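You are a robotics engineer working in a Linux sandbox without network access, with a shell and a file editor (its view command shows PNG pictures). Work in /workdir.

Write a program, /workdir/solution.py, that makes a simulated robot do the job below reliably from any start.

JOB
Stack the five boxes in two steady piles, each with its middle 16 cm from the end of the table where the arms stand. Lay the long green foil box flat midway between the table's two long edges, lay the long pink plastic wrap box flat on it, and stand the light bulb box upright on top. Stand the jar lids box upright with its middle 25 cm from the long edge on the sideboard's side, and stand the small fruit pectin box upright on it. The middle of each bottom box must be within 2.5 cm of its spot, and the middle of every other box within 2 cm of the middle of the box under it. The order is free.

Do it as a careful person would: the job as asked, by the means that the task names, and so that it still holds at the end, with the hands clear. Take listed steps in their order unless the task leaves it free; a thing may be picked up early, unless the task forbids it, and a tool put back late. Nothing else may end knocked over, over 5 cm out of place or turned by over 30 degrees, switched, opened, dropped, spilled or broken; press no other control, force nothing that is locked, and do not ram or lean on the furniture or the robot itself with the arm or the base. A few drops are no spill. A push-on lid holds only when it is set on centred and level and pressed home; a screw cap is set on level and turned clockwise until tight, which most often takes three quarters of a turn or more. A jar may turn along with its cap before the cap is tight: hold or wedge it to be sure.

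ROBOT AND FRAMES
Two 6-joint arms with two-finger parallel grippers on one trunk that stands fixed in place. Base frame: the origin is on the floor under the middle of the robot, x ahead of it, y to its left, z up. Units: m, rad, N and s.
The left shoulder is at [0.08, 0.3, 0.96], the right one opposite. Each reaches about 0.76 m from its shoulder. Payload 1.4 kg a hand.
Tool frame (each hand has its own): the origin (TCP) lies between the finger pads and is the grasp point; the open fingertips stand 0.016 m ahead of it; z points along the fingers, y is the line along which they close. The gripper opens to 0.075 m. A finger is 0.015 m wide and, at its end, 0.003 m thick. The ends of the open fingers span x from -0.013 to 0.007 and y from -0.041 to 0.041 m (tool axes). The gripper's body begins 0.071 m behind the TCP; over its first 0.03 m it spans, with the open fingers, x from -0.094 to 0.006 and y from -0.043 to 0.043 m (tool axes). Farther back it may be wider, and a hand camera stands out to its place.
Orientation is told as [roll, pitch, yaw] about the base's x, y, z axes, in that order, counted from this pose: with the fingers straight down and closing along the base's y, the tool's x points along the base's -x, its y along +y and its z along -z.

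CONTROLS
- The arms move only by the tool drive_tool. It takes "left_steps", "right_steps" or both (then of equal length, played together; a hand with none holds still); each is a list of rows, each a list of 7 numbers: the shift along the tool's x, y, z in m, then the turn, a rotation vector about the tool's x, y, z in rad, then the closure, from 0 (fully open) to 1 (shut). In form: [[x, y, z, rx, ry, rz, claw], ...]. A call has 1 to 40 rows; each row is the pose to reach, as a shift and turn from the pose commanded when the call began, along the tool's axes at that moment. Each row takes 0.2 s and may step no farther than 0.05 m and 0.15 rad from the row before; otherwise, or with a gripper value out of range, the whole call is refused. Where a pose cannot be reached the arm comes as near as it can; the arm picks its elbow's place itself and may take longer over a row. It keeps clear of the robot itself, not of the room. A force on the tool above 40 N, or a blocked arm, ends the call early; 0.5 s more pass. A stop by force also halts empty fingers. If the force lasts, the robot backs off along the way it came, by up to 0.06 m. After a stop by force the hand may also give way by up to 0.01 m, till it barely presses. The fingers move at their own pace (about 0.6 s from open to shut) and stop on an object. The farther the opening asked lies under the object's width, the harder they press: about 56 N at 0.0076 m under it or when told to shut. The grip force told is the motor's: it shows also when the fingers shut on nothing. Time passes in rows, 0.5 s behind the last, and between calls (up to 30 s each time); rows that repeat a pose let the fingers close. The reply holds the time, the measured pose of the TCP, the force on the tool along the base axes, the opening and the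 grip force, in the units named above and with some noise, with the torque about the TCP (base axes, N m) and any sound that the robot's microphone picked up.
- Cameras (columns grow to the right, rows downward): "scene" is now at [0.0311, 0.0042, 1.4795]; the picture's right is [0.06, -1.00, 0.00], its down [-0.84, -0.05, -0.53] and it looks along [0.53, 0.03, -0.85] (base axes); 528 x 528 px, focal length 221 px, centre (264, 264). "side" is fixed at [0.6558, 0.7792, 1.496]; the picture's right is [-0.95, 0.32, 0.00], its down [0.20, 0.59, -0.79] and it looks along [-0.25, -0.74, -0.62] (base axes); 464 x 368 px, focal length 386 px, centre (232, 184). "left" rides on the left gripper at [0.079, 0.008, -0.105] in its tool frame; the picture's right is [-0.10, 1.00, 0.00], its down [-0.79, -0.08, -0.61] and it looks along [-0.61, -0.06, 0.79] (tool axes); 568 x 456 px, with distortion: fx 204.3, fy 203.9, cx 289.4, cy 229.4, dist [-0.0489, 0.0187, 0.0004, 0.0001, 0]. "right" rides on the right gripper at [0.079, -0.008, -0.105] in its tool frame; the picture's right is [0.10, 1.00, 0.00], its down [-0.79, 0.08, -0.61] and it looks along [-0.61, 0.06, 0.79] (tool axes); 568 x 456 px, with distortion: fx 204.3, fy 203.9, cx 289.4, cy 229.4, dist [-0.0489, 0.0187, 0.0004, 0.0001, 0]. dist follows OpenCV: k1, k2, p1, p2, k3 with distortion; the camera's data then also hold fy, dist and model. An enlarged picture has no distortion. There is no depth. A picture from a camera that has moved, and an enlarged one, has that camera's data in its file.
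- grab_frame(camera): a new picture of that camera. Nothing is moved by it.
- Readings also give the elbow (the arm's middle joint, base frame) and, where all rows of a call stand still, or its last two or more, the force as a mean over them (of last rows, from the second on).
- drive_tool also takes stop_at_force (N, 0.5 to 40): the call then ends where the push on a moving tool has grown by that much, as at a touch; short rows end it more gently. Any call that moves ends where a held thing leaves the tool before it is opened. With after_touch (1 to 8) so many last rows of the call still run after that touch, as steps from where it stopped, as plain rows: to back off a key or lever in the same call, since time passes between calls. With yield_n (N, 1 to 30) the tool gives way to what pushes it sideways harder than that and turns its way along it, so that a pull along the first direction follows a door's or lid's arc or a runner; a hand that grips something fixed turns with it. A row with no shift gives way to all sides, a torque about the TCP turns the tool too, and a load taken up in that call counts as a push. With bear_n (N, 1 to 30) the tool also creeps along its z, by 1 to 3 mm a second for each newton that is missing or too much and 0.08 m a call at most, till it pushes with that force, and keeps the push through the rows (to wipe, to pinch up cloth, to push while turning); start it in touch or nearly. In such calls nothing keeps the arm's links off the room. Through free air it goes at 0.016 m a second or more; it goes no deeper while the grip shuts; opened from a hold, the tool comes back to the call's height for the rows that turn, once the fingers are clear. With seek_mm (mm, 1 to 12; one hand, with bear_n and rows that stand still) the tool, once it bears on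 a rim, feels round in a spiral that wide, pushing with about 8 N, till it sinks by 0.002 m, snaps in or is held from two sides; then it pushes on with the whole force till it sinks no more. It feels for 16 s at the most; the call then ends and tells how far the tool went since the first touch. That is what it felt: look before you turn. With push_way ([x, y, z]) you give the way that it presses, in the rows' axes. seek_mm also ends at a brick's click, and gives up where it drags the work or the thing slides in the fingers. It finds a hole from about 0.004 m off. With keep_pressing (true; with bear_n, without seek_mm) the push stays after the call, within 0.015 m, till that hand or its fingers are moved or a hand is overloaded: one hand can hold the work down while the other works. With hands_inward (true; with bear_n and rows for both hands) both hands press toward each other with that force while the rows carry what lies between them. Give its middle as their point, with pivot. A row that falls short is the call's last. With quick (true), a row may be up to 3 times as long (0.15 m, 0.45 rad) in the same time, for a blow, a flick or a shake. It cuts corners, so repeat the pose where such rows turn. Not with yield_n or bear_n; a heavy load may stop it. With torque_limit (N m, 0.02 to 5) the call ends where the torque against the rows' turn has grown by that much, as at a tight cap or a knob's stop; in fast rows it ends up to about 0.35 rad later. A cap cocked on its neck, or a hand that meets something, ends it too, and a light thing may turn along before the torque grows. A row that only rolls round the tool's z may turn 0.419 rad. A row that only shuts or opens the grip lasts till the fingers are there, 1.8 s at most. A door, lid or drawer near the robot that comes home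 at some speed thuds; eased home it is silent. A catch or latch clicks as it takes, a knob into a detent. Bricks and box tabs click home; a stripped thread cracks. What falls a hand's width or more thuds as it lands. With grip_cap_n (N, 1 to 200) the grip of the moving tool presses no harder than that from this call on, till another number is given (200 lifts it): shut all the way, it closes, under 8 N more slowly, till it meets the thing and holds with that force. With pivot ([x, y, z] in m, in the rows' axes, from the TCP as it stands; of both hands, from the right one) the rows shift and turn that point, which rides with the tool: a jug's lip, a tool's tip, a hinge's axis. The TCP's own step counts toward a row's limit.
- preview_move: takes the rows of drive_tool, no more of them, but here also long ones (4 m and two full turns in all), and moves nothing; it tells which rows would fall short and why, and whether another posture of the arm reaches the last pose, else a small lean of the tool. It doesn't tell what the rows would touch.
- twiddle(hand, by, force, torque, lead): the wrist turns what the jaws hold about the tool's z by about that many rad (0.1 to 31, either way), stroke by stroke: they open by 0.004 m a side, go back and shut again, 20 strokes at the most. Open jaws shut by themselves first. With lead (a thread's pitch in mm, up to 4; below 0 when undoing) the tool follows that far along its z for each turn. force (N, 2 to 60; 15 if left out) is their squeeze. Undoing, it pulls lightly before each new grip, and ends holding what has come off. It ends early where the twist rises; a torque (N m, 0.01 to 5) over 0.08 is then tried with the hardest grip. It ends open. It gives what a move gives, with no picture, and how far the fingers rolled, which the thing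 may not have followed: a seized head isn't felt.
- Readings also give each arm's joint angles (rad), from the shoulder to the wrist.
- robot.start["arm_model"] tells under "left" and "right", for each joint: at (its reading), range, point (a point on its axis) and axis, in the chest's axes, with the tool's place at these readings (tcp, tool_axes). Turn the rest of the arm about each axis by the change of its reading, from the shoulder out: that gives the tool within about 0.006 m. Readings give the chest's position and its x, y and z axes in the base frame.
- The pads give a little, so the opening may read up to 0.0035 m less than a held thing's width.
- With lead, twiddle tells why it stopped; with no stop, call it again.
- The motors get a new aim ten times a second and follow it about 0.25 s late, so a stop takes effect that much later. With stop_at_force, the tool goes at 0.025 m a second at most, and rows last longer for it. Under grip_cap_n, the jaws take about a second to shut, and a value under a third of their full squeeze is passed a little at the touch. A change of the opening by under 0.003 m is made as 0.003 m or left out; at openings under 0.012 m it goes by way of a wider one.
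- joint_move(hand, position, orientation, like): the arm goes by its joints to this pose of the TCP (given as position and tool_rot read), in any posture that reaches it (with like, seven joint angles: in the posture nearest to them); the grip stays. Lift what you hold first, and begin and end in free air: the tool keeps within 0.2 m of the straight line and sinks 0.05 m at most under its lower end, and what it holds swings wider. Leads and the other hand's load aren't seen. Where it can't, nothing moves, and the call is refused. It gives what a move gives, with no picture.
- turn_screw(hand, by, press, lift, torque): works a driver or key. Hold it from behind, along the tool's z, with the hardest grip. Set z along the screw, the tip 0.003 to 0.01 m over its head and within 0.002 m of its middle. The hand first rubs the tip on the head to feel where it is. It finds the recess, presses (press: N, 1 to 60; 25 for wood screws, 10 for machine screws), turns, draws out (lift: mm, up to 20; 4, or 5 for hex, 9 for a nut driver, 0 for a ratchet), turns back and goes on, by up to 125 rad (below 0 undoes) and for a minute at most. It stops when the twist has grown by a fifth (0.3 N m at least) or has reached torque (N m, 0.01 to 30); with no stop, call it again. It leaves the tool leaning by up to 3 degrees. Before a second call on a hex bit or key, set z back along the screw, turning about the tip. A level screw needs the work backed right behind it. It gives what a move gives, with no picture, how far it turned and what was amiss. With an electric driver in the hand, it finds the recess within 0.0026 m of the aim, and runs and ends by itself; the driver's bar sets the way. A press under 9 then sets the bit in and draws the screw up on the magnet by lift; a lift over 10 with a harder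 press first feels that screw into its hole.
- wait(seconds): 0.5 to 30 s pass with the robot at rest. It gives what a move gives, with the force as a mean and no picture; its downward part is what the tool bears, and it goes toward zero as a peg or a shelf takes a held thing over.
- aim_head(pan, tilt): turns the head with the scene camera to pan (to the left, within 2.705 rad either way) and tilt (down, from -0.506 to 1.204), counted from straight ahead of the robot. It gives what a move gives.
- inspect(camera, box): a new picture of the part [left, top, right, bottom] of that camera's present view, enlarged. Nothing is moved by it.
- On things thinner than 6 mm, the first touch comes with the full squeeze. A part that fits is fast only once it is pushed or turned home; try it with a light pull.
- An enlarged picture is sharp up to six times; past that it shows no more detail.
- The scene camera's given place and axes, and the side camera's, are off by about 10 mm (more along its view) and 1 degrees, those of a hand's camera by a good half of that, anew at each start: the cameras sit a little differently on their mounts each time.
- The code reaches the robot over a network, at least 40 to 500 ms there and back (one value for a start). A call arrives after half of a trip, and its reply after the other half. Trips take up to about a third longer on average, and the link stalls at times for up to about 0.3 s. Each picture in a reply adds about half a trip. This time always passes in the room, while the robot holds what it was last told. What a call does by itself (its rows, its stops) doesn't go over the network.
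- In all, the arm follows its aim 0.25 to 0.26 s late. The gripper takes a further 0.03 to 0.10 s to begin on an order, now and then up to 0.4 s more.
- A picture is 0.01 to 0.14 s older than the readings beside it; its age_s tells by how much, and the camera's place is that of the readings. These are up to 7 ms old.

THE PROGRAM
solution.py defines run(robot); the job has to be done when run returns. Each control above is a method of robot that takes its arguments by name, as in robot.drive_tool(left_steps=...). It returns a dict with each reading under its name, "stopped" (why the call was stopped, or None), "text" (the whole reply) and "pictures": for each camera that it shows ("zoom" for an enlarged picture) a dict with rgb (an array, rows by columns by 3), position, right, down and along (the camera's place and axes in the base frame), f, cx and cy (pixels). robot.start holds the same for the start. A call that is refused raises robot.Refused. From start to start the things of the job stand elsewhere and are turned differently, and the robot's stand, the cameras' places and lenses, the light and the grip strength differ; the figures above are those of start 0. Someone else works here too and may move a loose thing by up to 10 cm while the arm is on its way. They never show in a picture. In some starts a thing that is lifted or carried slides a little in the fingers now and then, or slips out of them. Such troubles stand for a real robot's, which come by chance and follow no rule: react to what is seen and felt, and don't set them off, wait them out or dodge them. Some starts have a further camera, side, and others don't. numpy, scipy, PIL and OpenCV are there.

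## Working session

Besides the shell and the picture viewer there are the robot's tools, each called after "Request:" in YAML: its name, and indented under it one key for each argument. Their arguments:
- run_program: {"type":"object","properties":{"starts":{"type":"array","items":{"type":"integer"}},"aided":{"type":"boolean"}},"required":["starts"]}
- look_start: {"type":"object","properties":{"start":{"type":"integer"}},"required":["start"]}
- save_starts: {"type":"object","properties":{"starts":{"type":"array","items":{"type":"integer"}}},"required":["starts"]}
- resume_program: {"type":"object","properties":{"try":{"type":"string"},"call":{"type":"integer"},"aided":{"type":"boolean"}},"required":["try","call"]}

Start 0 reads:
t: 0.0
left_position: [0.3983, 0.3022, 0.8854]
left_tool_rot: [0.009, -0.005, -0.003]
left_ft_force: [0.8, 0.4, 0.2]
left_wrist_torque: [0.0, 0.05, 0.0]
left_gripper_width: 0.075
left_gripper_force: 0.0
left_joint angles: [-0.002, 0.466, 0.0, 1.625, 1.045, 1.58, -0.005]
left_elbow: [0.1989, 0.2999, 1.196]
right_position: [0.3973, -0.2994, 0.8843]
right_tool_rot: [-0.005, 0.0, 0.009]
right_ft_force: [-0.1, -1.1, 0.0]
right_wrist_torque: [0.03, 0.01, 0.0]
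right_gripper_width: 0.075
right_gripper_force: 0.1
right_joint angles: [0.005, 0.468, 0.0, 1.628, 1.045, 1.576, -0.003]
right_elbow: [0.1988, -0.299, 1.1961]
chest position: [0.0, -0.0002, 0.9601]
chest axes: [[1.0, 0.0, 0.0], [0.0, 1.0, 0.0], [0.0, 0.0, 1.0]]
head pan, tilt: [0.056, 1.009]
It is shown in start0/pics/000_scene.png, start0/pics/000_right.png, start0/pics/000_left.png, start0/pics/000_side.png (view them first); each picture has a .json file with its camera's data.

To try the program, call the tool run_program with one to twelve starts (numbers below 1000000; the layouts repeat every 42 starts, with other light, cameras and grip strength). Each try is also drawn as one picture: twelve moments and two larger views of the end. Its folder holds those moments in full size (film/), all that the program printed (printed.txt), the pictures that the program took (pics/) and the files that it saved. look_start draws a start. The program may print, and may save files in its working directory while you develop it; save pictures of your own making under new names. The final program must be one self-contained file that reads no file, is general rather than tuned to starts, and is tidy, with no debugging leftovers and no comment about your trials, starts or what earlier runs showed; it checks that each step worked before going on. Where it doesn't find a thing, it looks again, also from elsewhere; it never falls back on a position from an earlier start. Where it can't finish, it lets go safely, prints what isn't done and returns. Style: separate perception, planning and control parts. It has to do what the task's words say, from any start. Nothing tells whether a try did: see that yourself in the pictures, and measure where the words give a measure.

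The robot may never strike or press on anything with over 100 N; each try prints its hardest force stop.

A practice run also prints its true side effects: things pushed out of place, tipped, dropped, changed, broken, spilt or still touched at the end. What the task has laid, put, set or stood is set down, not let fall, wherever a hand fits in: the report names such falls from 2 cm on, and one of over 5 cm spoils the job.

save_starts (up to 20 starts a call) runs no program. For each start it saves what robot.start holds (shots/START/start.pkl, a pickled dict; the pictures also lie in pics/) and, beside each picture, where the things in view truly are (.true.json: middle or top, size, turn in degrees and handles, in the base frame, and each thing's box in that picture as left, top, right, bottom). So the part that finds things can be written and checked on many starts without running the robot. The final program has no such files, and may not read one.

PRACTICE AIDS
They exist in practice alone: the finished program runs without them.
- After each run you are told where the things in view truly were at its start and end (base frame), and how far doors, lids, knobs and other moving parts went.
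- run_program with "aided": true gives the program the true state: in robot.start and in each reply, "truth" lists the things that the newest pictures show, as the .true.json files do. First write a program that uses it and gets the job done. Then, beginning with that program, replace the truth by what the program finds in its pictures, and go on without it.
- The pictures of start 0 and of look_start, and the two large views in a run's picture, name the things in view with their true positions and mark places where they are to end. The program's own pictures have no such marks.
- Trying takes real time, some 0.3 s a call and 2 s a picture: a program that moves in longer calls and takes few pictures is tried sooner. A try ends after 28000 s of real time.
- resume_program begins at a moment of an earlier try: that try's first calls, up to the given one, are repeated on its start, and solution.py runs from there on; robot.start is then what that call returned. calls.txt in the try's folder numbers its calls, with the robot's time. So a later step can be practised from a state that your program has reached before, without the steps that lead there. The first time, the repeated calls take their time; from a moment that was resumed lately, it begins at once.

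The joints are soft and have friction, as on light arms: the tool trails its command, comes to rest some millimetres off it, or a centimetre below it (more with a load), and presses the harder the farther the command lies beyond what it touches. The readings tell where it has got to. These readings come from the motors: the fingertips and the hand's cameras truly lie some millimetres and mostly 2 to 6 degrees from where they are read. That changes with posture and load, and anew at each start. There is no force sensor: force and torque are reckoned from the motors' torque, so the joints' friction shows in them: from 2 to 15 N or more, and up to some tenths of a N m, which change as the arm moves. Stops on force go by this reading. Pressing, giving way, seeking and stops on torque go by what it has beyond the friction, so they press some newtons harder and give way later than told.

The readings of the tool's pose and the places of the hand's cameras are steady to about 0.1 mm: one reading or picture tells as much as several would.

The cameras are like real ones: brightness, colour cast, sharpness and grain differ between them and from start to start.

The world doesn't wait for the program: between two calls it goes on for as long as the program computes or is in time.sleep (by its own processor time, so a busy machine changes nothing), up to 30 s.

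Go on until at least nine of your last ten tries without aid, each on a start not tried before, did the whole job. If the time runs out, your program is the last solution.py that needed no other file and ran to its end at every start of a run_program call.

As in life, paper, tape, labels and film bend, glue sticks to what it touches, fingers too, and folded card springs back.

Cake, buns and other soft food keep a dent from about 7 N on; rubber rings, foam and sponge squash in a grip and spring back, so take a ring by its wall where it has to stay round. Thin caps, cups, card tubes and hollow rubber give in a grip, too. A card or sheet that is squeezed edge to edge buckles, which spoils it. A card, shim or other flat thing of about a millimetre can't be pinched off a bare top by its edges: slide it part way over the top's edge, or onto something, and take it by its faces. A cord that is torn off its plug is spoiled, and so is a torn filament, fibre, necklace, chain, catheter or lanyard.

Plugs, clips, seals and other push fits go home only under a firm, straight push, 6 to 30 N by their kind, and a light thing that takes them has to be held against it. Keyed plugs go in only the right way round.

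```bash
cd /workdir; ls -laR . | head -60; cat start0/pics/*.json; nproc; free -g; python3 -c "import sys, numpy, scipy, cv2, PIL; print(sys.version, numpy.__version__, scipy.__version__, cv2.__version__, PIL.__version__)"; pip list 2>/dev/null | head -80
```

```text
.:
total 16
drwxr-xr-x  4 agent agent 4096 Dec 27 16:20 .
drwxr-xr-x 22 root  root  4096 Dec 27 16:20 ..
drwxr-xr-x  2 agent agent 4096 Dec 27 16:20 pics
drwxr-xr-x  3 agent agent 4096 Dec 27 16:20 start0

./pics:
total 8
drwxr-xr-x 2 agent agent 4096 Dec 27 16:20 .
drwxr-xr-x 4 agent agent 4096 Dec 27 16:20 ..

./start0:
total 12
drwxr-xr-x 3 agent agent 4096 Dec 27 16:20 .
drwxr-xr-x 4 agent agent 4096 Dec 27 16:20 ..
drwxr-xr-x 2 agent agent 4096 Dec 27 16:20 pics

./start0/pics:
total 1452
drwxr-xr-x 2 agent agent   4096 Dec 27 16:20 .
drwxr-xr-x 3 agent agent   4096 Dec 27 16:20 ..
-rw-r--r-- 1 agent agent    276 Jan  1  1970 000_left.json
-rw-r--r-- 1 agent agent 396553 Jan  1  1970 000_left.png
-rw-r--r-- 1 agent agent    278 Jan  1  1970 000_right.json
-rw-r--r-- 1 agent agent 347236 Jan  1  1970 000_right.png
-rw-r--r-- 1 agent agent    198 Jan  1  1970 000_scene.json
-rw-r--r-- 1 agent agent 458148 Jan  1  1970 000_scene.png
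-rw-r--r-- 1 agent agent    196 Jan  1  1970 000_side.json
-rw-r--r-- 1 agent agent 255648 Jan  1  1970 000_side.png
{"position": [0.3184, 0.3095, 0.9896], "right": [0.1019, 0.9947, 0.009], "down": [0.7825, -0.0857, 0.6167], "along": [0.6143, -0.0558, -0.7871], "f": 204.3, "cx": 289.4, "cy": 229.4, "fy": 203.9, "dist": [-0.0489, 0.0187, 0.0004, 0.0001, 0], "model": "radial", "age_s": 0.046}{"position": [0.3188, -0.3063, 0.9884], "right": [-0.1059, 0.9944, -0.0052], "down": [0.7849, 0.0868, 0.6135], "along": [0.6105, 0.0609, -0.7896], "f": 204.3, "cx": 289.4, "cy": 229.4, "fy": 203.9, "dist": [-0.0489, 0.0187, 0.0004, 0.0001, 0], "model": "radial", "age_s": 0.048}{"position": [0.0311, 0.0042, 1.4795], "right": [0.0551, -0.9985, 0.0], "down": [-0.8446, -0.0466, -0.5334], "along": [0.5326, 0.0294, -0.8459], "f": 220.7, "cx": 264.0, "cy": 264.0, "age_s": 0.033}{"position": [0.6558, 0.7792, 1.496], "right": [-0.9464, 0.323, 0.0], "down": [0.1999, 0.5858, -0.7854], "along": [-0.2537, -0.7433, -0.6189], "f": 386.0, "cx": 232.0, "cy": 184.0, "age_s": 0.053}2
               total        used        free      shared  buff/cache   available
Mem:               3           0           3           0           0           3
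Swap:              0           0           0
3.13.15 (main, Aug  5 2026, 12:25:43) [GCC 15.3.0] 2.3.5 1.16.1 4.12.0 12.3.0
```

View /workdir/start0/pics/000_scene.png

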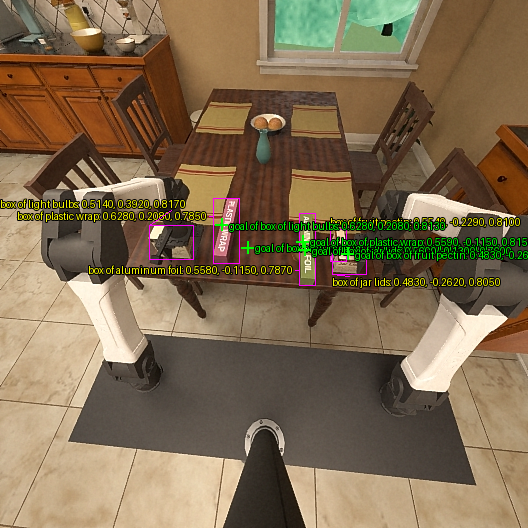

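View /workdir/start0/pics/000_right.png

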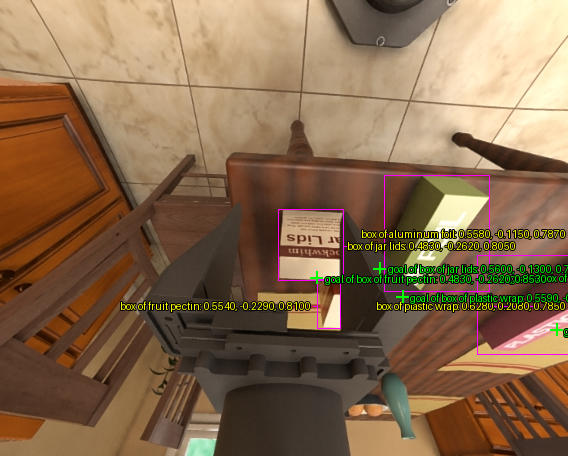

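View /workdir/start0/pics/000_left.png

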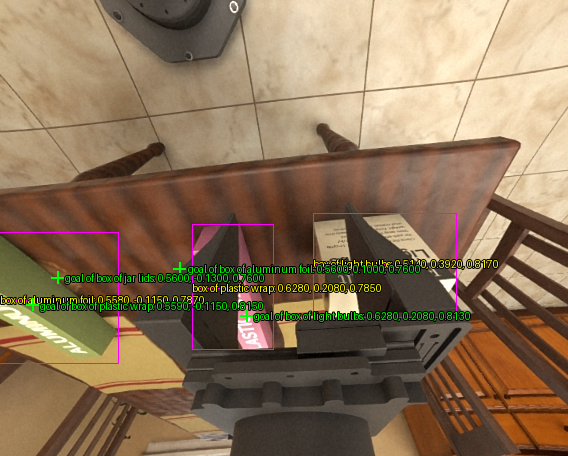

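View /workdir/start0/pics/000_side.png

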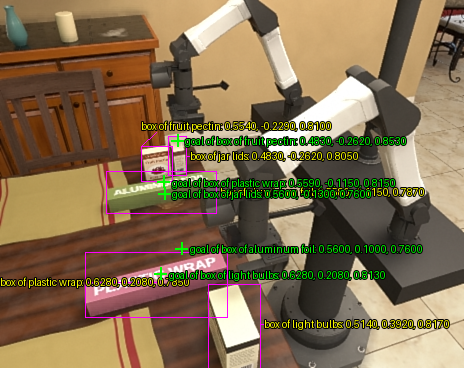

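Request:
save_starts:
  starts: [0,1,2,3,4,5,6,7,8,9,10,11,12,13,14,15,16,17,18,19]

```text
shots/0: start.pkl, pics/000_scene.true.json, pics/000_right.true.json, pics/000_left.true.json, pics/000_side.true.json
shots/1: start.pkl, pics/000_scene.true.json, pics/000_right.true.json, pics/000_left.true.json, pics/000_side.true.json
shots/2: start.pkl, pics/000_scene.true.json, pics/000_right.true.json, pics/000_left.true.json, pics/000_side.true.json
shots/3: start.pkl, pics/000_scene.true.json, pics/000_right.true.json, pics/000_left.true.json, pics/000_side.true.json
shots/4: start.pkl, pics/000_scene.true.json, pics/000_right.true.json, pics/000_left.true.json, pics/000_side.true.json
shots/5: start.pkl, pics/000_scene.true.json, pics/000_right.true.json, pics/000_left.true.json, pics/000_side.true.json
shots/6: start.pkl, pics/000_scene.true.json, pics/000_right.true.json, pics/000_left.true.json, pics/000_side.true.json
shots/7: start.pkl, pics/000_scene.true.json, pics/000_right.true.json, pics/000_left.true.json, pics/000_side.true.json
shots/8: start.pkl, pics/000_scene.true.json, pics/000_right.true.json, pics/000_left.true.json, pics/000_side.true.json
shots/9: start.pkl, pics/000_scene.true.json, pics/000_right.true.json, pics/000_left.true.json, pics/000_side.true.json
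shots/10: start.pkl, pics/000_scene.true.json, pics/000_right.true.json, pics/000_left.true.json, pics/000_side.true.json
shots/11: start.pkl, pics/000_scene.true.json, pics/000_right.true.json, pics/000_left.true.json, pics/000_side.true.json
shots/12: start.pkl, pics/000_scene.true.json, pics/000_right.true.json, pics/000_left.true.json, pics/000_side.true.json
shots/13: start.pkl, pics/000_scene.true.json, pics/000_right.true.json, pics/000_left.true.json, pics/000_side.true.json
shots/14: start.pkl, pics/000_scene.true.json, pics/000_right.true.json, pics/000_left.true.json, pics/000_side.true.json
shots/15: start.pkl, pics/000_scene.true.json, pics/000_right.true.json, pics/000_left.true.json, pics/000_side.true.json
shots/16: start.pkl, pics/000_scene.true.json, pics/000_right.true.json, pics/000_left.true.json, pics/000_side.true.json
shots/17: start.pkl, pics/000_scene.true.json, pics/000_right.true.json, pics/000_left.true.json, pics/000_side.true.json
shots/18: start.pkl, pics/000_scene.true.json, pics/000_right.true.json, pics/000_left.true.json, pics/000_side.true.json
shots/19: start.pkl, pics/000_scene.true.json, pics/000_right.true.json, pics/000_left.true.json, pics/000_side.true.json
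```

```bash
cd /workdir; ls shots/0 shots/0/pics; cat shots/0/pics/000_scene.true.json; echo; python3 -c "
import pickle
d=pickle.load(open('shots/0/start.pkl','rb'))
for k,v in d.items():
    if k=='pictures':
        for c,p in v.items():
            print(c,{a:(b if a!='rgb' else b.shape) for a,b in p.items()})
    else: print(k,repr(v))
"
```

```text
shots/0:
pics
start.pkl

shots/0/pics:
000_left.json
000_left.png
000_left.true.json
000_right.json
000_right.png
000_right.true.json
000_scene.json
000_scene.png
000_scene.true.json
000_side.json
000_side.png
000_side.true.json
{"time_s": 0.0, "things": [{"name": "box of aluminum foil", "centre": [0.558, -0.115, 0.787], "size": [0.05, 0.31, 0.05], "yaw": 90.0, "tilt": 1, "foot_top_z": [0.76, 0.814], "box": [299, 213, 315, 285]}, {"name": "dining table", "top": [1.25, 0.1, 0.76], "size": [0.84, 1.56], "yaw": 90.0}, {"name": "box of plastic wrap", "centre": [0.628, 0.208, 0.785], "size": [0.05, 0.31, 0.05], "yaw": 90.0, "tilt": 0, "foot_top_z": [0.76, 0.81], "box": [213, 198, 239, 263]}, {"name": "box of light bulbs", "centre": [0.514, 0.392, 0.817], "size": [0.12, 0.062, 0.115], "yaw": 90.0, "tilt": 0, "foot_top_z": [0.76, 0.875], "box": [149, 225, 193, 259]}, {"name": "box of jar lids", "centre": [0.483, -0.262, 0.805], "size": [0.09, 0.035, 0.09], "yaw": 90.0, "tilt": 0, "foot_top_z": [0.76, 0.85], "box": [332, 251, 366, 274]}, {"name": "box of fruit pectin", "centre": [0.554, -0.229, 0.81], "size": [0.08, 0.028, 0.1], "yaw": 180.0, "tilt": 0, "foot_top_z": [0.76, 0.86], "box": [330, 229, 346, 261]}]}
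stopped None
text 't: 0.0\nleft_position: [0.3983, 0.3022, 0.8854]\nleft_tool_rot: [0.009, -0.005, -0.003]\nleft_ft_force: [0.8, 0.4, 0.2]\nleft_wrist_torque: [0.0, 0.05, 0.0]\nleft_gripper_width: 0.075\nleft_gripper_force: 0.0\nleft_joint angles: [-0.002, 0.466, 0.0, 1.625, 1.045, 1.58, -0.005]\nleft_elbow: [0.1989, 0.2999, 1.196]\nright_position: [0.3973, -0.2994, 0.8843]\nright_tool_rot: [-0.005, 0.0, 0.009]\nright_ft_force: [-0.1, -1.1, 0.0]\nright_wrist_torque: [0.03, 0.01, 0.0]\nright_gripper_width: 0.075\nright_gripper_force: 0.1\nright_joint angles: [0.005, 0.468, 0.0, 1.628, 1.045, 1.576, -0.003]\nright_elbow: [0.1988, -0.299, 1.1961]\nchest position: [0.0, -0.0002, 0.9601]\nchest axes: [[1.0, 0.0, 0.0], [0.0, 1.0, 0.0], [0.0, 0.0, 1.0]]\nhead pan, tilt: [0.056, 1.009]'
t 0.0
left_position [0.3983, 0.3022, 0.8854]
left_tool_rot [0.009, -0.005, -0.003]
left_ft_force [0.8, 0.4, 0.2]
left_wrist_torque [0.0, 0.05, 0.0]
left_gripper_width 0.075
left_gripper_force 0.0
left_joint angles [-0.002, 0.466, 0.0, 1.625, 1.045, 1.58, -0.005]
left_elbow [0.1989, 0.2999, 1.196]
right_position [0.3973, -0.2994, 0.8843]
right_tool_rot [-0.005, 0.0, 0.009]
right_ft_force [-0.1, -1.1, 0.0]
right_wrist_torque [0.03, 0.01, 0.0]
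right_gripper_width 0.075
right_gripper_force 0.1
right_joint angles [0.005, 0.468, 0.0, 1.628, 1.045, 1.576, -0.003]
right_elbow [0.1988, -0.299, 1.1961]
chest position [0.0, -0.0002, 0.9601]
chest axes [[1.0, 0.0, 0.0], [0.0, 1.0, 0.0], [0.0, 0.0, 1.0]]
head pan, tilt [0.056, 1.009]
scene {'position': array([0.0311, 0.0042, 1.4795]), 'right': array([ 0.0551, -0.9985,  0.    ]), 'down': array([-0.8446, -0.0466, -0.5334]), 'along': array([ 0.5326,  0.0294, -0.8459]), 'f': 220.7, 'cx': 264.0, 'cy': 264.0, 'age_s': 0.033, 'rgb': (528, 528, 3)}
right {'position': array([ 0.3188, -0.3063,  0.9884]), 'right': array([-0.1059,  0.9944, -0.0052]), 'down': array([0.7849, 0.0868, 0.6135]), 'along': array([ 0.6105,  0.0609, -0.7896]), 'f': 204.3, 'cx': 289.4, 'cy': 229.4, 'fy': 203.9, 'dist': array([-0.0489,  0.0187,  0.0004,  0.0001,  0.    ]), 'model': 'radial', 'age_s': 0.048, 'rgb': (456, 568, 3)}
left {'position': array([0.3184, 0.3095, 0.9896]), 'right': array([0.1019, 0.9947, 0.009 ]), 'down': array([ 0.7825, -0.0857,  0.6167]), 'along': array([ 0.6143, -0.0558, -0.7871]), 'f': 204.3, 'cx': 289.4, 'cy': 229.4, 'fy': 203.9, 'dist': array([-0.0489,  0.0187,  0.0004,  0.0001,  0.    ]), 'model': 'radial', 'age_s': 0.046, 'rgb': (456, 568, 3)}
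side {'position': array([0.6558, 0.7792, 1.496 ]), 'right': array([-0.9464,  0.323 ,  0.    ]), 'down': array([ 0.1999,  0.5858, -0.7854]), 'along': array([-0.2537, -0.7433, -0.6189]), 'f': 386.0, 'cx': 232.0, 'cy': 184.0, 'age_s': 0.053, 'rgb': (368, 464, 3)}
arm_model {'left': {'at': [-0.00192, 0.46635, 0.0, 1.6256, 1.04475, 1.57882, -0.00559], 'range': [[-2.58309, 3.01942], [-1.53589, 2.05949], [0.0, 0.0], [0.03491, 3.05433], [-1.53589, 1.53589], [0.03491, 3.10669], [-2.05949, 2.05949]], 'point': [[0.06, 0.3, -0.0409], [0.08, 0.3, 0.0], [0.08, 0.3, 0.0], [0.1987, 0.3002, 0.2358], [0.441, 0.3007, 0.1659], [0.4809, 0.3008, 0.0921], [0.4416, 0.301, 0.0566]], 'axis': [[0.0, 0.0, -1.0], [-0.0018, 1.0, 0.0], [0.0, 0.0, 0.0], [-0.0018, 1.0, 0.0], [-0.0018, 1.0, 0.0], [1.0, 0.0018, 0.0048], [-0.0048, -0.008, 1.0]], 'slides': [False, False, False, False, False, False, False], 'tcp': [0.3982, 0.3022, -0.0746], 'tool_axes': [[-1.0, 0.0037, -0.0048], [0.0037, 1.0, 0.008], [0.0048, 0.008, -1.0]]}, 'right': {'at': [0.00524, 0.46757, 0.0, 1.62822, 1.04545, 1.57621, -0.00384], 'range': [[-2.58309, 3.01942], [-1.53589, 2.05949], [0.0, 0.0], [0.03491, 3.05433], [-1.53589, 1.53589], [0.03491, 3.10669], [-2.05949, 2.05949]], 'point': [[0.06, -0.3, -0.0409], [0.08, -0.2999, 0.0], [0.08, -0.2999, 0.0], [0.199, -0.2992, 0.2357], [0.4411, -0.298, 0.1648], [0.4806, -0.2978, 0.0908], [0.4411, -0.2982, 0.0555]], 'axis': [[0.0, 0.0, 1.0], [-0.0053, 1.0, 0.0], [0.0, 0.0, 0.0], [-0.0053, 1.0, 0.0], [-0.0053, 1.0, 0.0], [-1.0, -0.0053, -0.0004], [0.0004, -0.0054, -1.0]], 'slides': [False, False, False, False, False, False, False], 'tcp': [0.3972, -0.2993, -0.0755], 'tool_axes': [[-1.0, -0.0091, -0.0004], [-0.0091, 0.9999, -0.0054], [0.0004, -0.0054, -1.0]]}}
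```

Request:
save_starts:
  starts: [20,21,22,23,24,25,26,27,28,29,30,31,32,33,34,35,36,37,38,39]

```text
shots/20: start.pkl, pics/000_scene.true.json, pics/000_right.true.json, pics/000_left.true.json, pics/000_side.true.json
shots/21: start.pkl, pics/000_scene.true.json, pics/000_right.true.json, pics/000_left.true.json, pics/000_side.true.json
shots/22: start.pkl, pics/000_scene.true.json, pics/000_right.true.json, pics/000_left.true.json, pics/000_side.true.json
shots/23: start.pkl, pics/000_scene.true.json, pics/000_right.true.json, pics/000_left.true.json, pics/000_side.true.json
shots/24: start.pkl, pics/000_scene.true.json, pics/000_right.true.json, pics/000_left.true.json, pics/000_side.true.json
shots/25: start.pkl, pics/000_scene.true.json, pics/000_right.true.json, pics/000_left.true.json, pics/000_side.true.json
shots/26: start.pkl, pics/000_scene.true.json, pics/000_right.true.json, pics/000_left.true.json, pics/000_side.true.json
shots/27: start.pkl, pics/000_scene.true.json, pics/000_right.true.json, pics/000_left.true.json, pics/000_side.true.json
shots/28: start.pkl, pics/000_scene.true.json, pics/000_right.true.json, pics/000_left.true.json, pics/000_side.true.json
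shots/29: start.pkl, pics/000_scene.true.json, pics/000_right.true.json, pics/000_left.true.json, pics/000_side.true.json
shots/30: start.pkl, pics/000_scene.true.json, pics/000_right.true.json, pics/000_left.true.json, pics/000_side.true.json
shots/31: start.pkl, pics/000_scene.true.json, pics/000_right.true.json, pics/000_left.true.json, pics/000_side.true.json
shots/32: start.pkl, pics/000_scene.true.json, pics/000_right.true.json, pics/000_left.true.json, pics/000_side.true.json
shots/33: start.pkl, pics/000_scene.true.json, pics/000_right.true.json, pics/000_left.true.json, pics/000_side.true.json
shots/34: start.pkl, pics/000_scene.true.json, pics/000_right.true.json, pics/000_left.true.json, pics/000_side.true.json
shots/35: start.pkl, pics/000_scene.true.json, pics/000_right.true.json, pics/000_left.true.json, pics/000_side.true.json
shots/36: start.pkl, pics/000_scene.true.json, pics/000_right.true.json, pics/000_left.true.json, pics/000_side.true.json
shots/37: start.pkl, pics/000_scene.true.json, pics/000_right.true.json, pics/000_left.true.json, pics/000_side.true.json
shots/38: start.pkl, pics/000_scene.true.json, pics/000_right.true.json, pics/000_left.true.json, pics/000_side.true.json
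shots/39: start.pkl, pics/000_scene.true.json, pics/000_right.true.json, pics/000_left.true.json, pics/000_side.true.json
```

```bash
cd /workdir; cat > tab.py <<'E'
import json,glob,pickle,os,sys
for s in sorted(int(x) for x in os.listdir('shots')):
    d=pickle.load(open(f'shots/{s}/start.pkl','rb'))
    T={}
    for f in glob.glob(f'shots/{s}/pics/*.true.json'):
        for t in json.load(open(f))['things']:
            T[t['name']]=t
    print('START',s,list(d['pictures']),d['head pan, tilt'],d['left_position'],d['right_position'],d['chest position'],d['pictures']['scene']['f'],d['pictures']['left']['f'])
    for n in sorted(T):
        t=T[n]
        print('    ',n,t.get('centre',t.get('top')),t['size'],t['yaw'],t.get('tilt'),t.get('foot_top_z'))
E
python3 tab.py | head -150
```

```text
START 0 ['scene', 'right', 'left', 'side'] [0.056, 1.009] [0.3983, 0.3022, 0.8854] [0.3973, -0.2994, 0.8843] [0.0, -0.0002, 0.9601] 220.7 204.3
     box of aluminum foil [0.558, -0.115, 0.787] [0.05, 0.31, 0.05] 90.0 1 [0.76, 0.814]
     box of fruit pectin [0.554, -0.229, 0.81] [0.08, 0.028, 0.1] 180.0 0 [0.76, 0.86]
     box of jar lids [0.483, -0.262, 0.805] [0.09, 0.035, 0.09] 90.0 0 [0.76, 0.85]
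     box of light bulbs [0.514, 0.392, 0.817] [0.12, 0.062, 0.115] 90.0 0 [0.76, 0.875]
     box of plastic wrap [0.628, 0.208, 0.785] [0.05, 0.31, 0.05] 90.0 0 [0.76, 0.81]
     dining table [1.25, 0.1, 0.76] [0.84, 1.56] 90.0 None None
START 1 ['scene', 'right', 'left', 'side'] [0.105, 0.904] [0.3979, 0.3026, 0.8855] [0.3983, -0.3009, 0.8843] [-0.0001, 0.0, 0.9599] 224.0 204.3
     box of aluminum foil [0.495, -0.021, 0.785] [0.05, 0.31, 0.05] 91.0 0 [0.76, 0.81]
     box of fruit pectin [0.439, -0.218, 0.81] [0.08, 0.028, 0.1] 180.0 0 [0.76, 0.86]
     box of jar lids [0.559, -0.187, 0.805] [0.09, 0.035, 0.09] 90.0 0 [0.76, 0.85]
     box of light bulbs [0.489, 0.409, 0.817] [0.12, 0.062, 0.115] 90.0 0 [0.76, 0.875]
     box of plastic wrap [0.507, 0.175, 0.785] [0.05, 0.31, 0.05] 90.0 0 [0.76, 0.81]
START 2 ['scene', 'right', 'left', 'side'] [0.162, 1.018] [0.3984, 0.3001, 0.8861] [0.3987, -0.2997, 0.8851] [-0.0001, -0.0, 0.96] 267.4 204.3
     box of aluminum foil [0.636, 0.025, 0.785] [0.05, 0.31, 0.05] 90.0 0 [0.76, 0.81]
     box of fruit pectin [0.403, -0.258, 0.81] [0.08, 0.028, 0.1] 180.0 0 [0.76, 0.86]
     box of jar lids [0.577, -0.202, 0.805] [0.09, 0.035, 0.09] 90.0 0 [0.76, 0.85]
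     box of light bulbs [0.531, 0.341, 0.817] [0.12, 0.062, 0.115] 90.0 0 [0.76, 0.875]
     box of plastic wrap [0.587, 0.129, 0.785] [0.05, 0.31, 0.05] 90.0 0 [0.76, 0.81]
     dining table [1.2, 0.1, 0.76] [0.84, 1.56] 90.0 None NoneTraceback (most recent call last):
  File "/workdir/tab.py", line 11, in <module>
    print('    ',n,t.get('centre',t.get('top')),t['size'],t['yaw'],t.get('tilt'),t.get('foot_top_z'))
                                                ~^^^^^^^^
KeyError: 'size'
```

Request:
save_starts:
  starts: [40,41,42,43,44,45,46,47,48,49,50,51,52,53,54,55,56,57,58,59]

```text
shots/40: start.pkl, pics/000_scene.true.json, pics/000_right.true.json, pics/000_left.true.json, pics/000_side.true.json
shots/41: start.pkl, pics/000_scene.true.json, pics/000_right.true.json, pics/000_left.true.json, pics/000_side.true.json
shots/42: start.pkl, pics/000_scene.true.json, pics/000_right.true.json, pics/000_left.true.json, pics/000_side.true.json
shots/43: start.pkl, pics/000_scene.true.json, pics/000_right.true.json, pics/000_left.true.json, pics/000_side.true.json
shots/44: start.pkl, pics/000_scene.true.json, pics/000_right.true.json, pics/000_left.true.json, pics/000_side.true.json
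shots/45: start.pkl, pics/000_scene.true.json, pics/000_right.true.json, pics/000_left.true.json, pics/000_side.true.json
shots/46: start.pkl, pics/000_scene.true.json, pics/000_right.true.json, pics/000_left.true.json, pics/000_side.true.json
shots/47: start.pkl, pics/000_scene.true.json, pics/000_right.true.json, pics/000_left.true.json, pics/000_side.true.json
shots/48: start.pkl, pics/000_scene.true.json, pics/000_right.true.json, pics/000_left.true.json, pics/000_side.true.json
shots/49: start.pkl, pics/000_scene.true.json, pics/000_right.true.json, pics/000_left.true.json, pics/000_side.true.json
shots/50: start.pkl, pics/000_scene.true.json, pics/000_right.true.json, pics/000_left.true.json, pics/000_side.true.json
shots/51: start.pkl, pics/000_scene.true.json, pics/000_right.true.json, pics/000_left.true.json, pics/000_side.true.json
shots/52: start.pkl, pics/000_scene.true.json, pics/000_right.true.json, pics/000_left.true.json, pics/000_side.true.json
shots/53: start.pkl, pics/000_scene.true.json, pics/000_right.true.json, pics/000_left.true.json, pics/000_side.true.json
shots/54: start.pkl, pics/000_scene.true.json, pics/000_right.true.json, pics/000_left.true.json, pics/000_side.true.json
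shots/55: start.pkl, pics/000_scene.true.json, pics/000_right.true.json, pics/000_left.true.json, pics/000_side.true.json
shots/56: start.pkl, pics/000_scene.true.json, pics/000_right.true.json, pics/000_left.true.json, pics/000_side.true.json
shots/57: start.pkl, pics/000_scene.true.json, pics/000_right.true.json, pics/000_left.true.json, pics/000_side.true.json
shots/58: start.pkl, pics/000_scene.true.json, pics/000_right.true.json, pics/000_left.true.json, pics/000_side.true.json
shots/59: start.pkl, pics/000_scene.true.json, pics/000_right.true.json, pics/000_left.true.json, pics/000_side.true.json
```

```bash
cd /workdir; cat > tab.py <<'E'
import json,glob,pickle,os,sys
short={'box of aluminum foil':'foil','box of fruit pectin':'pec','box of jar lids':'lids','box of light bulbs':'bulb','box of plastic wrap':'wrap','dining table':'tab'}
for s in sorted(int(x) for x in os.listdir('shots')):
    d=pickle.load(open(f'shots/{s}/start.pkl','rb'))
    T={}
    for f in glob.glob(f'shots/{s}/pics/*.true.json'):
        for t in json.load(open(f))['things']:
            if 'size' in t or t['name'] not in T: T[t['name']]=t
    line=f"{s:2d} {'S' if 'side' in d['pictures'] else '-'} f{d['pictures']['scene']['f']:.0f} "
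    for n in sorted(T):
        t=T[n]
        c=t.get('centre',t.get('top'))
        if c is None: print(t); continue
        line+=f"| {short.get(n,n)} {c[0]:.3f} {c[1]:.3f} {t.get('yaw',0):.0f}"+(f" t{t['tilt']}" if t.get('tilt') else '')
    print(line)
E
python3 tab.py; cat shots/3/pics/*.true.json
```

```text
 0 S f221 | foil 0.558 -0.115 90 t1| pec 0.554 -0.229 180| lids 0.483 -0.262 90| bulb 0.514 0.392 90| wrap 0.628 0.208 90| tab 1.250 0.100 90
 1 S f224 | foil 0.495 -0.021 91| pec 0.439 -0.218 180| lids 0.559 -0.187 90| bulb 0.489 0.409 90| wrap 0.507 0.175 90
 2 S f267 | foil 0.636 0.025 90| pec 0.403 -0.258 180| lids 0.577 -0.202 90| bulb 0.531 0.341 90| wrap 0.587 0.129 90| tab 1.200 0.100 90| woven placemat 0.819 -0.200 0
 3 S f216 | foil 0.615 -0.102 88 t1| pec 0.393 -0.140 180| lids 0.526 -0.264 90| bulb 0.452 0.333 90| wrap 0.516 0.111 90
 4 S f206 | foil 0.672 0.080 90| pec 0.445 -0.205 180| lids 0.555 -0.200 90| bulb 0.525 0.524 90| wrap 0.668 0.216 90| tab 1.250 0.150 90
 5 S f265 | foil 0.563 -0.099 91 t1| pec 0.467 -0.298 180| lids 0.618 -0.355 90| bulb 0.509 0.346 90| wrap 0.582 0.137 90
 6 S f220 | foil 0.547 0.008 90| pec 0.504 -0.207 180| lids 0.440 -0.307 90| bulb 0.419 0.441 90| wrap 0.554 0.166 90
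 7 S f216 | foil 0.639 0.007 94 t5| pec 0.446 -0.078 180| lids 0.517 -0.248 90| bulb 0.499 0.409 90| wrap 0.569 0.127 90| tab 1.250 0.150 90
 8 S f198 | foil 0.583 -0.104 90 t1| pec 0.380 -0.174 180| lids 0.450 -0.248 90| bulb 0.429 0.422 90| wrap 0.609 0.140 90
 9 S f202 | foil 0.528 0.037 90| pec 0.473 -0.191 180| lids 0.607 -0.254 90| bulb 0.613 0.536 90| wrap 0.634 0.152 90
10 S f228 | foil 0.568 -0.005 90| pec 0.380 -0.148 180| lids 0.479 -0.222 90| bulb 0.422 0.361 90| wrap 0.537 0.117 90
11 S f238 | foil 0.626 0.086 90| pec 0.459 -0.152 180| lids 0.463 -0.267 90| bulb 0.410 0.481 90| wrap 0.648 0.247 90
12 S f261 | foil 0.559 0.062 90| pec 0.367 -0.263 180| lids 0.525 -0.263 90| bulb 0.468 0.371 90| wrap 0.411 0.212 90| woven placemat 0.769 -0.200 0
13 S f260 | foil 0.527 0.049 90| pec 0.349 -0.167 180| lids 0.515 -0.258 90| bulb 0.447 0.399 90| wrap 0.570 0.119 90| woven placemat 0.769 -0.250 0
14 S f197 | foil 0.583 0.006 90| pec 0.419 -0.302 180| lids 0.496 -0.232 90| bulb 0.467 0.422 90| wrap 0.536 0.207 90
15 S f201 | foil 0.460 -0.032 91 t1| pec 0.449 -0.280 180| lids 0.532 -0.304 90| bulb 0.417 0.414 90| wrap 0.482 0.164 90| tab 1.200 0.100 90
16 S f262 | foil 0.522 -0.009 90| pec 0.417 -0.288 180| lids 0.564 -0.283 90| bulb 0.422 0.453 90| wrap 0.467 0.087 90
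17 S f213 | foil 0.524 -0.078 90 t1| pec 0.446 -0.231 180| lids 0.530 -0.320 90| bulb 0.557 0.365 90| wrap 0.591 0.094 90| tab 1.250 0.100 90
18 S f244 | foil 0.485 0.017 92 t4| pec 0.366 -0.191 180| lids 0.454 -0.173 90| bulb 0.400 0.454 90| wrap 0.530 0.199 90| tab 1.150 0.150 90| woven placemat 0.769 -0.150 0
19 S f214 | foil 0.434 -0.073 90 t1| pec 0.349 -0.300 180| lids 0.451 -0.286 90| bulb 0.489 0.488 90| wrap 0.511 0.106 90| woven placemat 0.768 -0.200 0
20 S f268 | foil 0.586 0.001 90| pec 0.385 -0.266 180| lids 0.558 -0.273 90| bulb 0.491 0.474 90| wrap 0.589 0.124 90
21 S f201 | foil 0.642 -0.116 91 t1| pec 0.493 -0.242 180| lids 0.580 -0.311 90| bulb 0.617 0.365 90| wrap 0.582 0.160 90| tab 1.250 0.100 90
22 S f201 | foil 0.552 0.019 92 t3| pec 0.494 -0.182 180| lids 0.463 -0.269 90| bulb 0.604 0.501 90| wrap 0.633 0.164 90| tab 1.250 0.150 90
23 S f269 | foil 0.506 -0.034 94 t4| pec 0.330 -0.265 180| lids 0.496 -0.213 90| bulb 0.457 0.441 90| wrap 0.573 0.189 90| tab 1.150 0.100 90| woven placemat 0.769 -0.200 0
24 S f242 | foil 0.633 -0.084 88 t1| pec 0.455 -0.213 180| lids 0.593 -0.274 90| bulb 0.620 0.419 90| wrap 0.517 0.151 90| tab 1.250 0.100 90
25 S f200 | foil 0.545 -0.105 92 t1| pec 0.442 -0.256 180| lids 0.484 -0.359 90| bulb 0.473 0.387 90| wrap 0.690 0.130 90
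26 S f263 | foil 0.652 -0.098 94 t3| pec 0.442 -0.245 180| lids 0.524 -0.308 90| bulb 0.609 0.371 90| wrap 0.581 0.049 90
27 S f247 | foil 0.485 -0.054 90| pec 0.396 -0.307 180| lids 0.573 -0.336 90| bulb 0.514 0.334 90| wrap 0.566 0.045 90
28 S f200 | foil 0.475 0.011 90| pec 0.371 -0.234 180| lids 0.504 -0.282 90| bulb 0.389 0.325 90| wrap 0.460 0.184 90| woven placemat 0.769 -0.200 0
29 S f198 | foil 0.654 -0.098 94 t3| pec 0.439 -0.295 -180| lids 0.579 -0.376 90| bulb 0.505 0.415 90| wrap 0.554 0.112 90| tab 1.250 0.050 90
30 S f208 | foil 0.514 0.004 91 t1| pec 0.463 -0.087 180| lids 0.606 -0.275 90| bulb 0.603 0.494 90| wrap 0.652 0.178 90
31 S f238 | foil 0.474 -0.033 89 t1| pec 0.438 -0.169 180| lids 0.566 -0.258 90| bulb 0.433 0.403 90| wrap 0.522 0.139 90
32 S f202 | foil 0.526 0.073 90| pec 0.388 -0.049 -180| lids 0.418 -0.259 90| bulb 0.553 0.472 90| wrap 0.560 0.200 90
33 S f202 | foil 0.447 -0.092 91 t1| pec 0.336 -0.347 -180| lids 0.376 -0.242 90| bulb 0.495 0.428 90| wrap 0.442 0.043 90
34 S f225 | foil 0.642 -0.018 95| pec 0.444 -0.097 180| lids 0.562 -0.282 90| bulb 0.584 0.394 90| wrap 0.515 0.114 90
35 S f235 | foil 0.585 -0.034 90| pec 0.330 -0.353 180| lids 0.376 -0.228 90| bulb 0.509 0.416 90| wrap 0.533 0.161 90| woven placemat 0.769 -0.250 0
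36 S f238 | foil 0.477 0.034 90| pec 0.396 -0.089 180| lids 0.432 -0.264 90| bulb 0.495 0.512 90| wrap 0.578 0.242 90
37 S f255 | foil 0.476 -0.076 91 t1| pec 0.395 -0.178 180| lids 0.420 -0.262 90| bulb 0.444 0.299 90| wrap 0.556 0.138 90| woven placemat 0.819 -0.250 0
38 S f222 | foil 0.631 -0.038 86 t3| pec 0.389 -0.088 -180| lids 0.435 -0.250 90| bulb 0.441 0.441 90| wrap 0.654 0.178 90| woven placemat 0.817 -0.199 0
39 S f211 | foil 0.579 -0.044 87 t3| pec 0.332 -0.150 -180| lids 0.449 -0.268 90| bulb 0.443 0.384 90| wrap 0.555 0.159 90| woven placemat 0.768 -0.198 0
40 S f259 | foil 0.526 -0.020 90| pec 0.416 -0.303 180| lids 0.578 -0.198 90| bulb 0.547 0.475 90| wrap 0.592 0.182 90| woven placemat 0.819 -0.200 0
41 S f269 | foil 0.519 -0.025 90| pec 0.430 -0.290 180| lids 0.541 -0.193 90| bulb 0.583 0.455 90| wrap 0.612 0.099 90
42 S f253 | foil 0.558 -0.115 90 t1| pec 0.554 -0.229 180| lids 0.483 -0.262 90| bulb 0.514 0.392 90| wrap 0.628 0.208 90
43 S f209 | foil 0.495 -0.021 91| pec 0.439 -0.218 180| lids 0.559 -0.187 90| bulb 0.489 0.409 90| wrap 0.507 0.175 90| woven placemat 0.819 -0.200 0
44 S f240 | foil 0.636 0.025 90| pec 0.403 -0.258 180| lids 0.577 -0.202 90| bulb 0.531 0.341 90| wrap 0.587 0.129 90| tab 1.200 0.100 90
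45 S f199 | foil 0.615 -0.102 88 t1| pec 0.393 -0.140 180| lids 0.526 -0.264 90| bulb 0.452 0.333 90| wrap 0.516 0.111 90
46 S f242 | foil 0.672 0.080 90| pec 0.445 -0.205 180| lids 0.555 -0.200 90| bulb 0.525 0.524 90| wrap 0.668 0.216 90| tab 1.250 0.150 90
47 S f214 | foil 0.563 -0.099 91 t1| pec 0.467 -0.298 180| lids 0.618 -0.355 90| bulb 0.509 0.346 90| wrap 0.582 0.137 90| tab 1.250 0.050 90
48 S f233 | foil 0.547 0.008 90| pec 0.504 -0.207 180| lids 0.440 -0.307 90| bulb 0.419 0.441 90| wrap 0.554 0.166 90
49 S f266 | foil 0.639 0.007 94 t5| pec 0.446 -0.078 180| lids 0.517 -0.248 90| bulb 0.499 0.409 90| wrap 0.569 0.127 90
50 S f198 | foil 0.583 -0.104 90 t1| pec 0.380 -0.174 180| lids 0.450 -0.248 90| bulb 0.429 0.422 90| wrap 0.609 0.140 90
51 S f233 | foil 0.528 0.037 90| pec 0.473 -0.191 180| lids 0.607 -0.254 90| bulb 0.613 0.536 90| wrap 0.634 0.152 90
52 S f229 | foil 0.568 -0.005 90| pec 0.380 -0.148 180| lids 0.479 -0.222 90| bulb 0.422 0.361 90| wrap 0.537 0.117 90
53 S f198 | foil 0.626 0.086 90| pec 0.459 -0.152 180| lids 0.463 -0.267 90| bulb 0.410 0.481 90| wrap 0.648 0.247 90
54 S f269 | foil 0.559 0.062 90| pec 0.367 -0.263 180| lids 0.525 -0.263 90| bulb 0.468 0.371 90| wrap 0.411 0.212 90| woven placemat 0.769 0.400 0
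55 S f199 | foil 0.527 0.049 90| pec 0.349 -0.167 180| lids 0.515 -0.258 90| bulb 0.447 0.399 90| wrap 0.570 0.119 90| woven placemat 0.769 -0.250 0
56 S f244 | foil 0.583 0.006 90| pec 0.419 -0.302 180| lids 0.496 -0.232 90| bulb 0.467 0.422 90| wrap 0.536 0.207 90| tab 1.200 0.100 90
57 S f219 | foil 0.460 -0.032 91 t1| pec 0.449 -0.280 180| lids 0.532 -0.304 90| bulb 0.417 0.414 90| wrap 0.482 0.164 90
58 S f226 | foil 0.522 -0.009 90| pec 0.417 -0.288 180| lids 0.564 -0.283 90| bulb 0.422 0.453 90| wrap 0.467 0.087 90
59 S f202 | foil 0.524 -0.078 90 t1| pec 0.446 -0.231 180| lids 0.530 -0.320 90| bulb 0.557 0.365 90| wrap 0.591 0.094 90
{"time_s": 0.0, "things": [{"name": "box of aluminum foil", "centre": [0.615, -0.102, 0.788], "size": [0.05, 0.31, 0.05], "yaw": 88.0, "tilt": 1, "foot_top_z": [0.76, 0.815], "box": [-10, 237, 145, 370]}, {"name": "box of plastic wrap", "centre": [0.516, 0.111, 0.785], "size": [0.05, 0.31, 0.05], "yaw": 90.0, "tilt": 0, "foot_top_z": [0.76, 0.81], "box": [48, 144, 194, 294]}, {"name": "box of light bulbs", "centre": [0.452, 0.333, 0.817], "size": [0.12, 0.062, 0.115], "yaw": 90.0, "tilt": 0, "foot_top_z": [0.76, 0.875], "box": [261, 169, 425, 294]}, {"name": "box of jar lids", "centre": [0.526, -0.264, 0.805], "size": [0.09, 0.035, 0.09], "yaw": 90.0, "tilt": 0, "foot_top_z": [0.76, 0.85]}, {"name": "box of fruit pectin", "centre": [0.393, -0.14, 0.81], "size": [0.08, 0.028, 0.1], "yaw": 180.0, "tilt": 0, "foot_top_z": [0.76, 0.86]}]}{"time_s": 0.0, "things": [{"name": "box of aluminum foil", "centre": [0.615, -0.102, 0.788], "size": [0.05, 0.31, 0.05], "yaw": 88.0, "tilt": 1, "foot_top_z": [0.76, 0.815], "box": [271, 231, 305, 295]}, {"name": "box of plastic wrap", "centre": [0.516, 0.111, 0.785], "size": [0.05, 0.31, 0.05], "yaw":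 90.0, "tilt": 0, "foot_top_z": [0.76, 0.81], "box": [366, 206, 409, 255]}, {"name": "box of light bulbs", "centre": [0.452, 0.333, 0.817], "size": [0.12, 0.062, 0.115], "yaw": 90.0, "tilt": 0, "foot_top_z": [0.76, 0.875], "box": [425, 235, 503, 288]}, {"name": "box of jar lids", "centre": [0.526, -0.264, 0.805], "size": [0.09, 0.035, 0.09], "yaw": 90.0, "tilt": 0, "foot_top_z": [0.76, 0.85], "box": [235, 242, 243, 278]}, {"name": "box of fruit pectin", "centre": [0.393, -0.14, 0.81], "size": [0.08, 0.028, 0.1], "yaw": 180.0, "tilt": 0, "foot_top_z": [0.76, 0.86], "box": [268, 189, 287, 250]}]}{"time_s": 0.0, "things": [{"name": "box of aluminum foil", "centre": [0.615, -0.102, 0.788], "size": [0.05, 0.31, 0.05], "yaw": 88.0, "tilt": 1, "foot_top_z": [0.76, 0.815], "box": [298, 185, 317, 255]}, {"name": "box of plastic wrap", "centre": [0.516, 0.111, 0.785], "size": [0.05, 0.31, 0.05], "yaw": 90.0, "tilt": 0, "foot_top_z": [0.76, 0.81], "box": [239, 199, 264, 272]}, {"name": "box of light bulbs", "centre": [0.452, 0.333, 0.817], "size": [0.12, 0.062, 0.115], "yaw": 90.0, "tilt": 0, "foot_top_z": [0.76, 0.875], "box": [167, 221, 211, 253]}, {"name": "box of jar lids", "centre": [0.526, -0.264, 0.805], "size": [0.09, 0.035, 0.09], "yaw": 90.0, "tilt": 0, "foot_top_z": [0.76, 0.85]}, {"name": "box of fruit pectin", "centre": [0.393, -0.14, 0.81], "size": [0.08, 0.028, 0.1], "yaw": 180.0, "tilt": 0, "foot_top_z": [0.76, 0.86], "box": [312, 248, 322, 282]}]}{"time_s": 0.0, "things": [{"name": "box of aluminum foil", "centre": [0.615, -0.102, 0.788], "size": [0.05, 0.31, 0.05], "yaw": 88.0, "tilt": 1, "foot_top_z": [0.76, 0.815], "box": [46, 208, 183, 292]}, {"name": "box of plastic wrap", "centre": [0.516, 0.111, 0.785], "size": [0.05, 0.31, 0.05], "yaw": 90.0, "tilt": 0, "foot_top_z":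 [0.76, 0.81], "box": [137, 236, 264, 337]}, {"name": "box of light bulbs", "centre": [0.452, 0.333, 0.817], "size": [0.12, 0.062, 0.115], "yaw": 90.0, "tilt": 0, "foot_top_z": [0.76, 0.875], "box": [272, 280, 350, 368]}, {"name": "box of jar lids", "centre": [0.526, -0.264, 0.805], "size": [0.09, 0.035, 0.09], "yaw": 90.0, "tilt": 0, "foot_top_z": [0.76, 0.85], "box": [104, 169, 136, 217]}, {"name": "box of fruit pectin", "centre": [0.393, -0.14, 0.81], "size": [0.08, 0.028, 0.1], "yaw": 180.0, "tilt": 0, "foot_top_z": [0.76, 0.86], "box": [171, 171, 205, 217]}]}
```

```bash
cd /workdir; mkdir -p v; python3 -c "
import cv2,numpy as np,pickle
for name,ss in (('a',[1,2,3,4,5,7]),('b',[12,13,18,23,33,39])):
    ims=[pickle.load(open(f'shots/{s}/start.pkl','rb'))['pictures']['scene']['rgb'] for s in ss]
    cv2.imwrite(f'v/scene_{name}.png',np.vstack([np.hstack(ims[:3]),np.hstack(ims[3:])])[...,::-1])
    ims=[pickle.load(open(f'shots/{s}/start.pkl','rb'))['pictures']['side']['rgb'] for s in ss]
    cv2.imwrite(f'v/side_{name}.png',np.vstack([np.hstack(ims[:3]),np.hstack(ims[3:])])[...,::-1])
"
```

```text
(no output)
```

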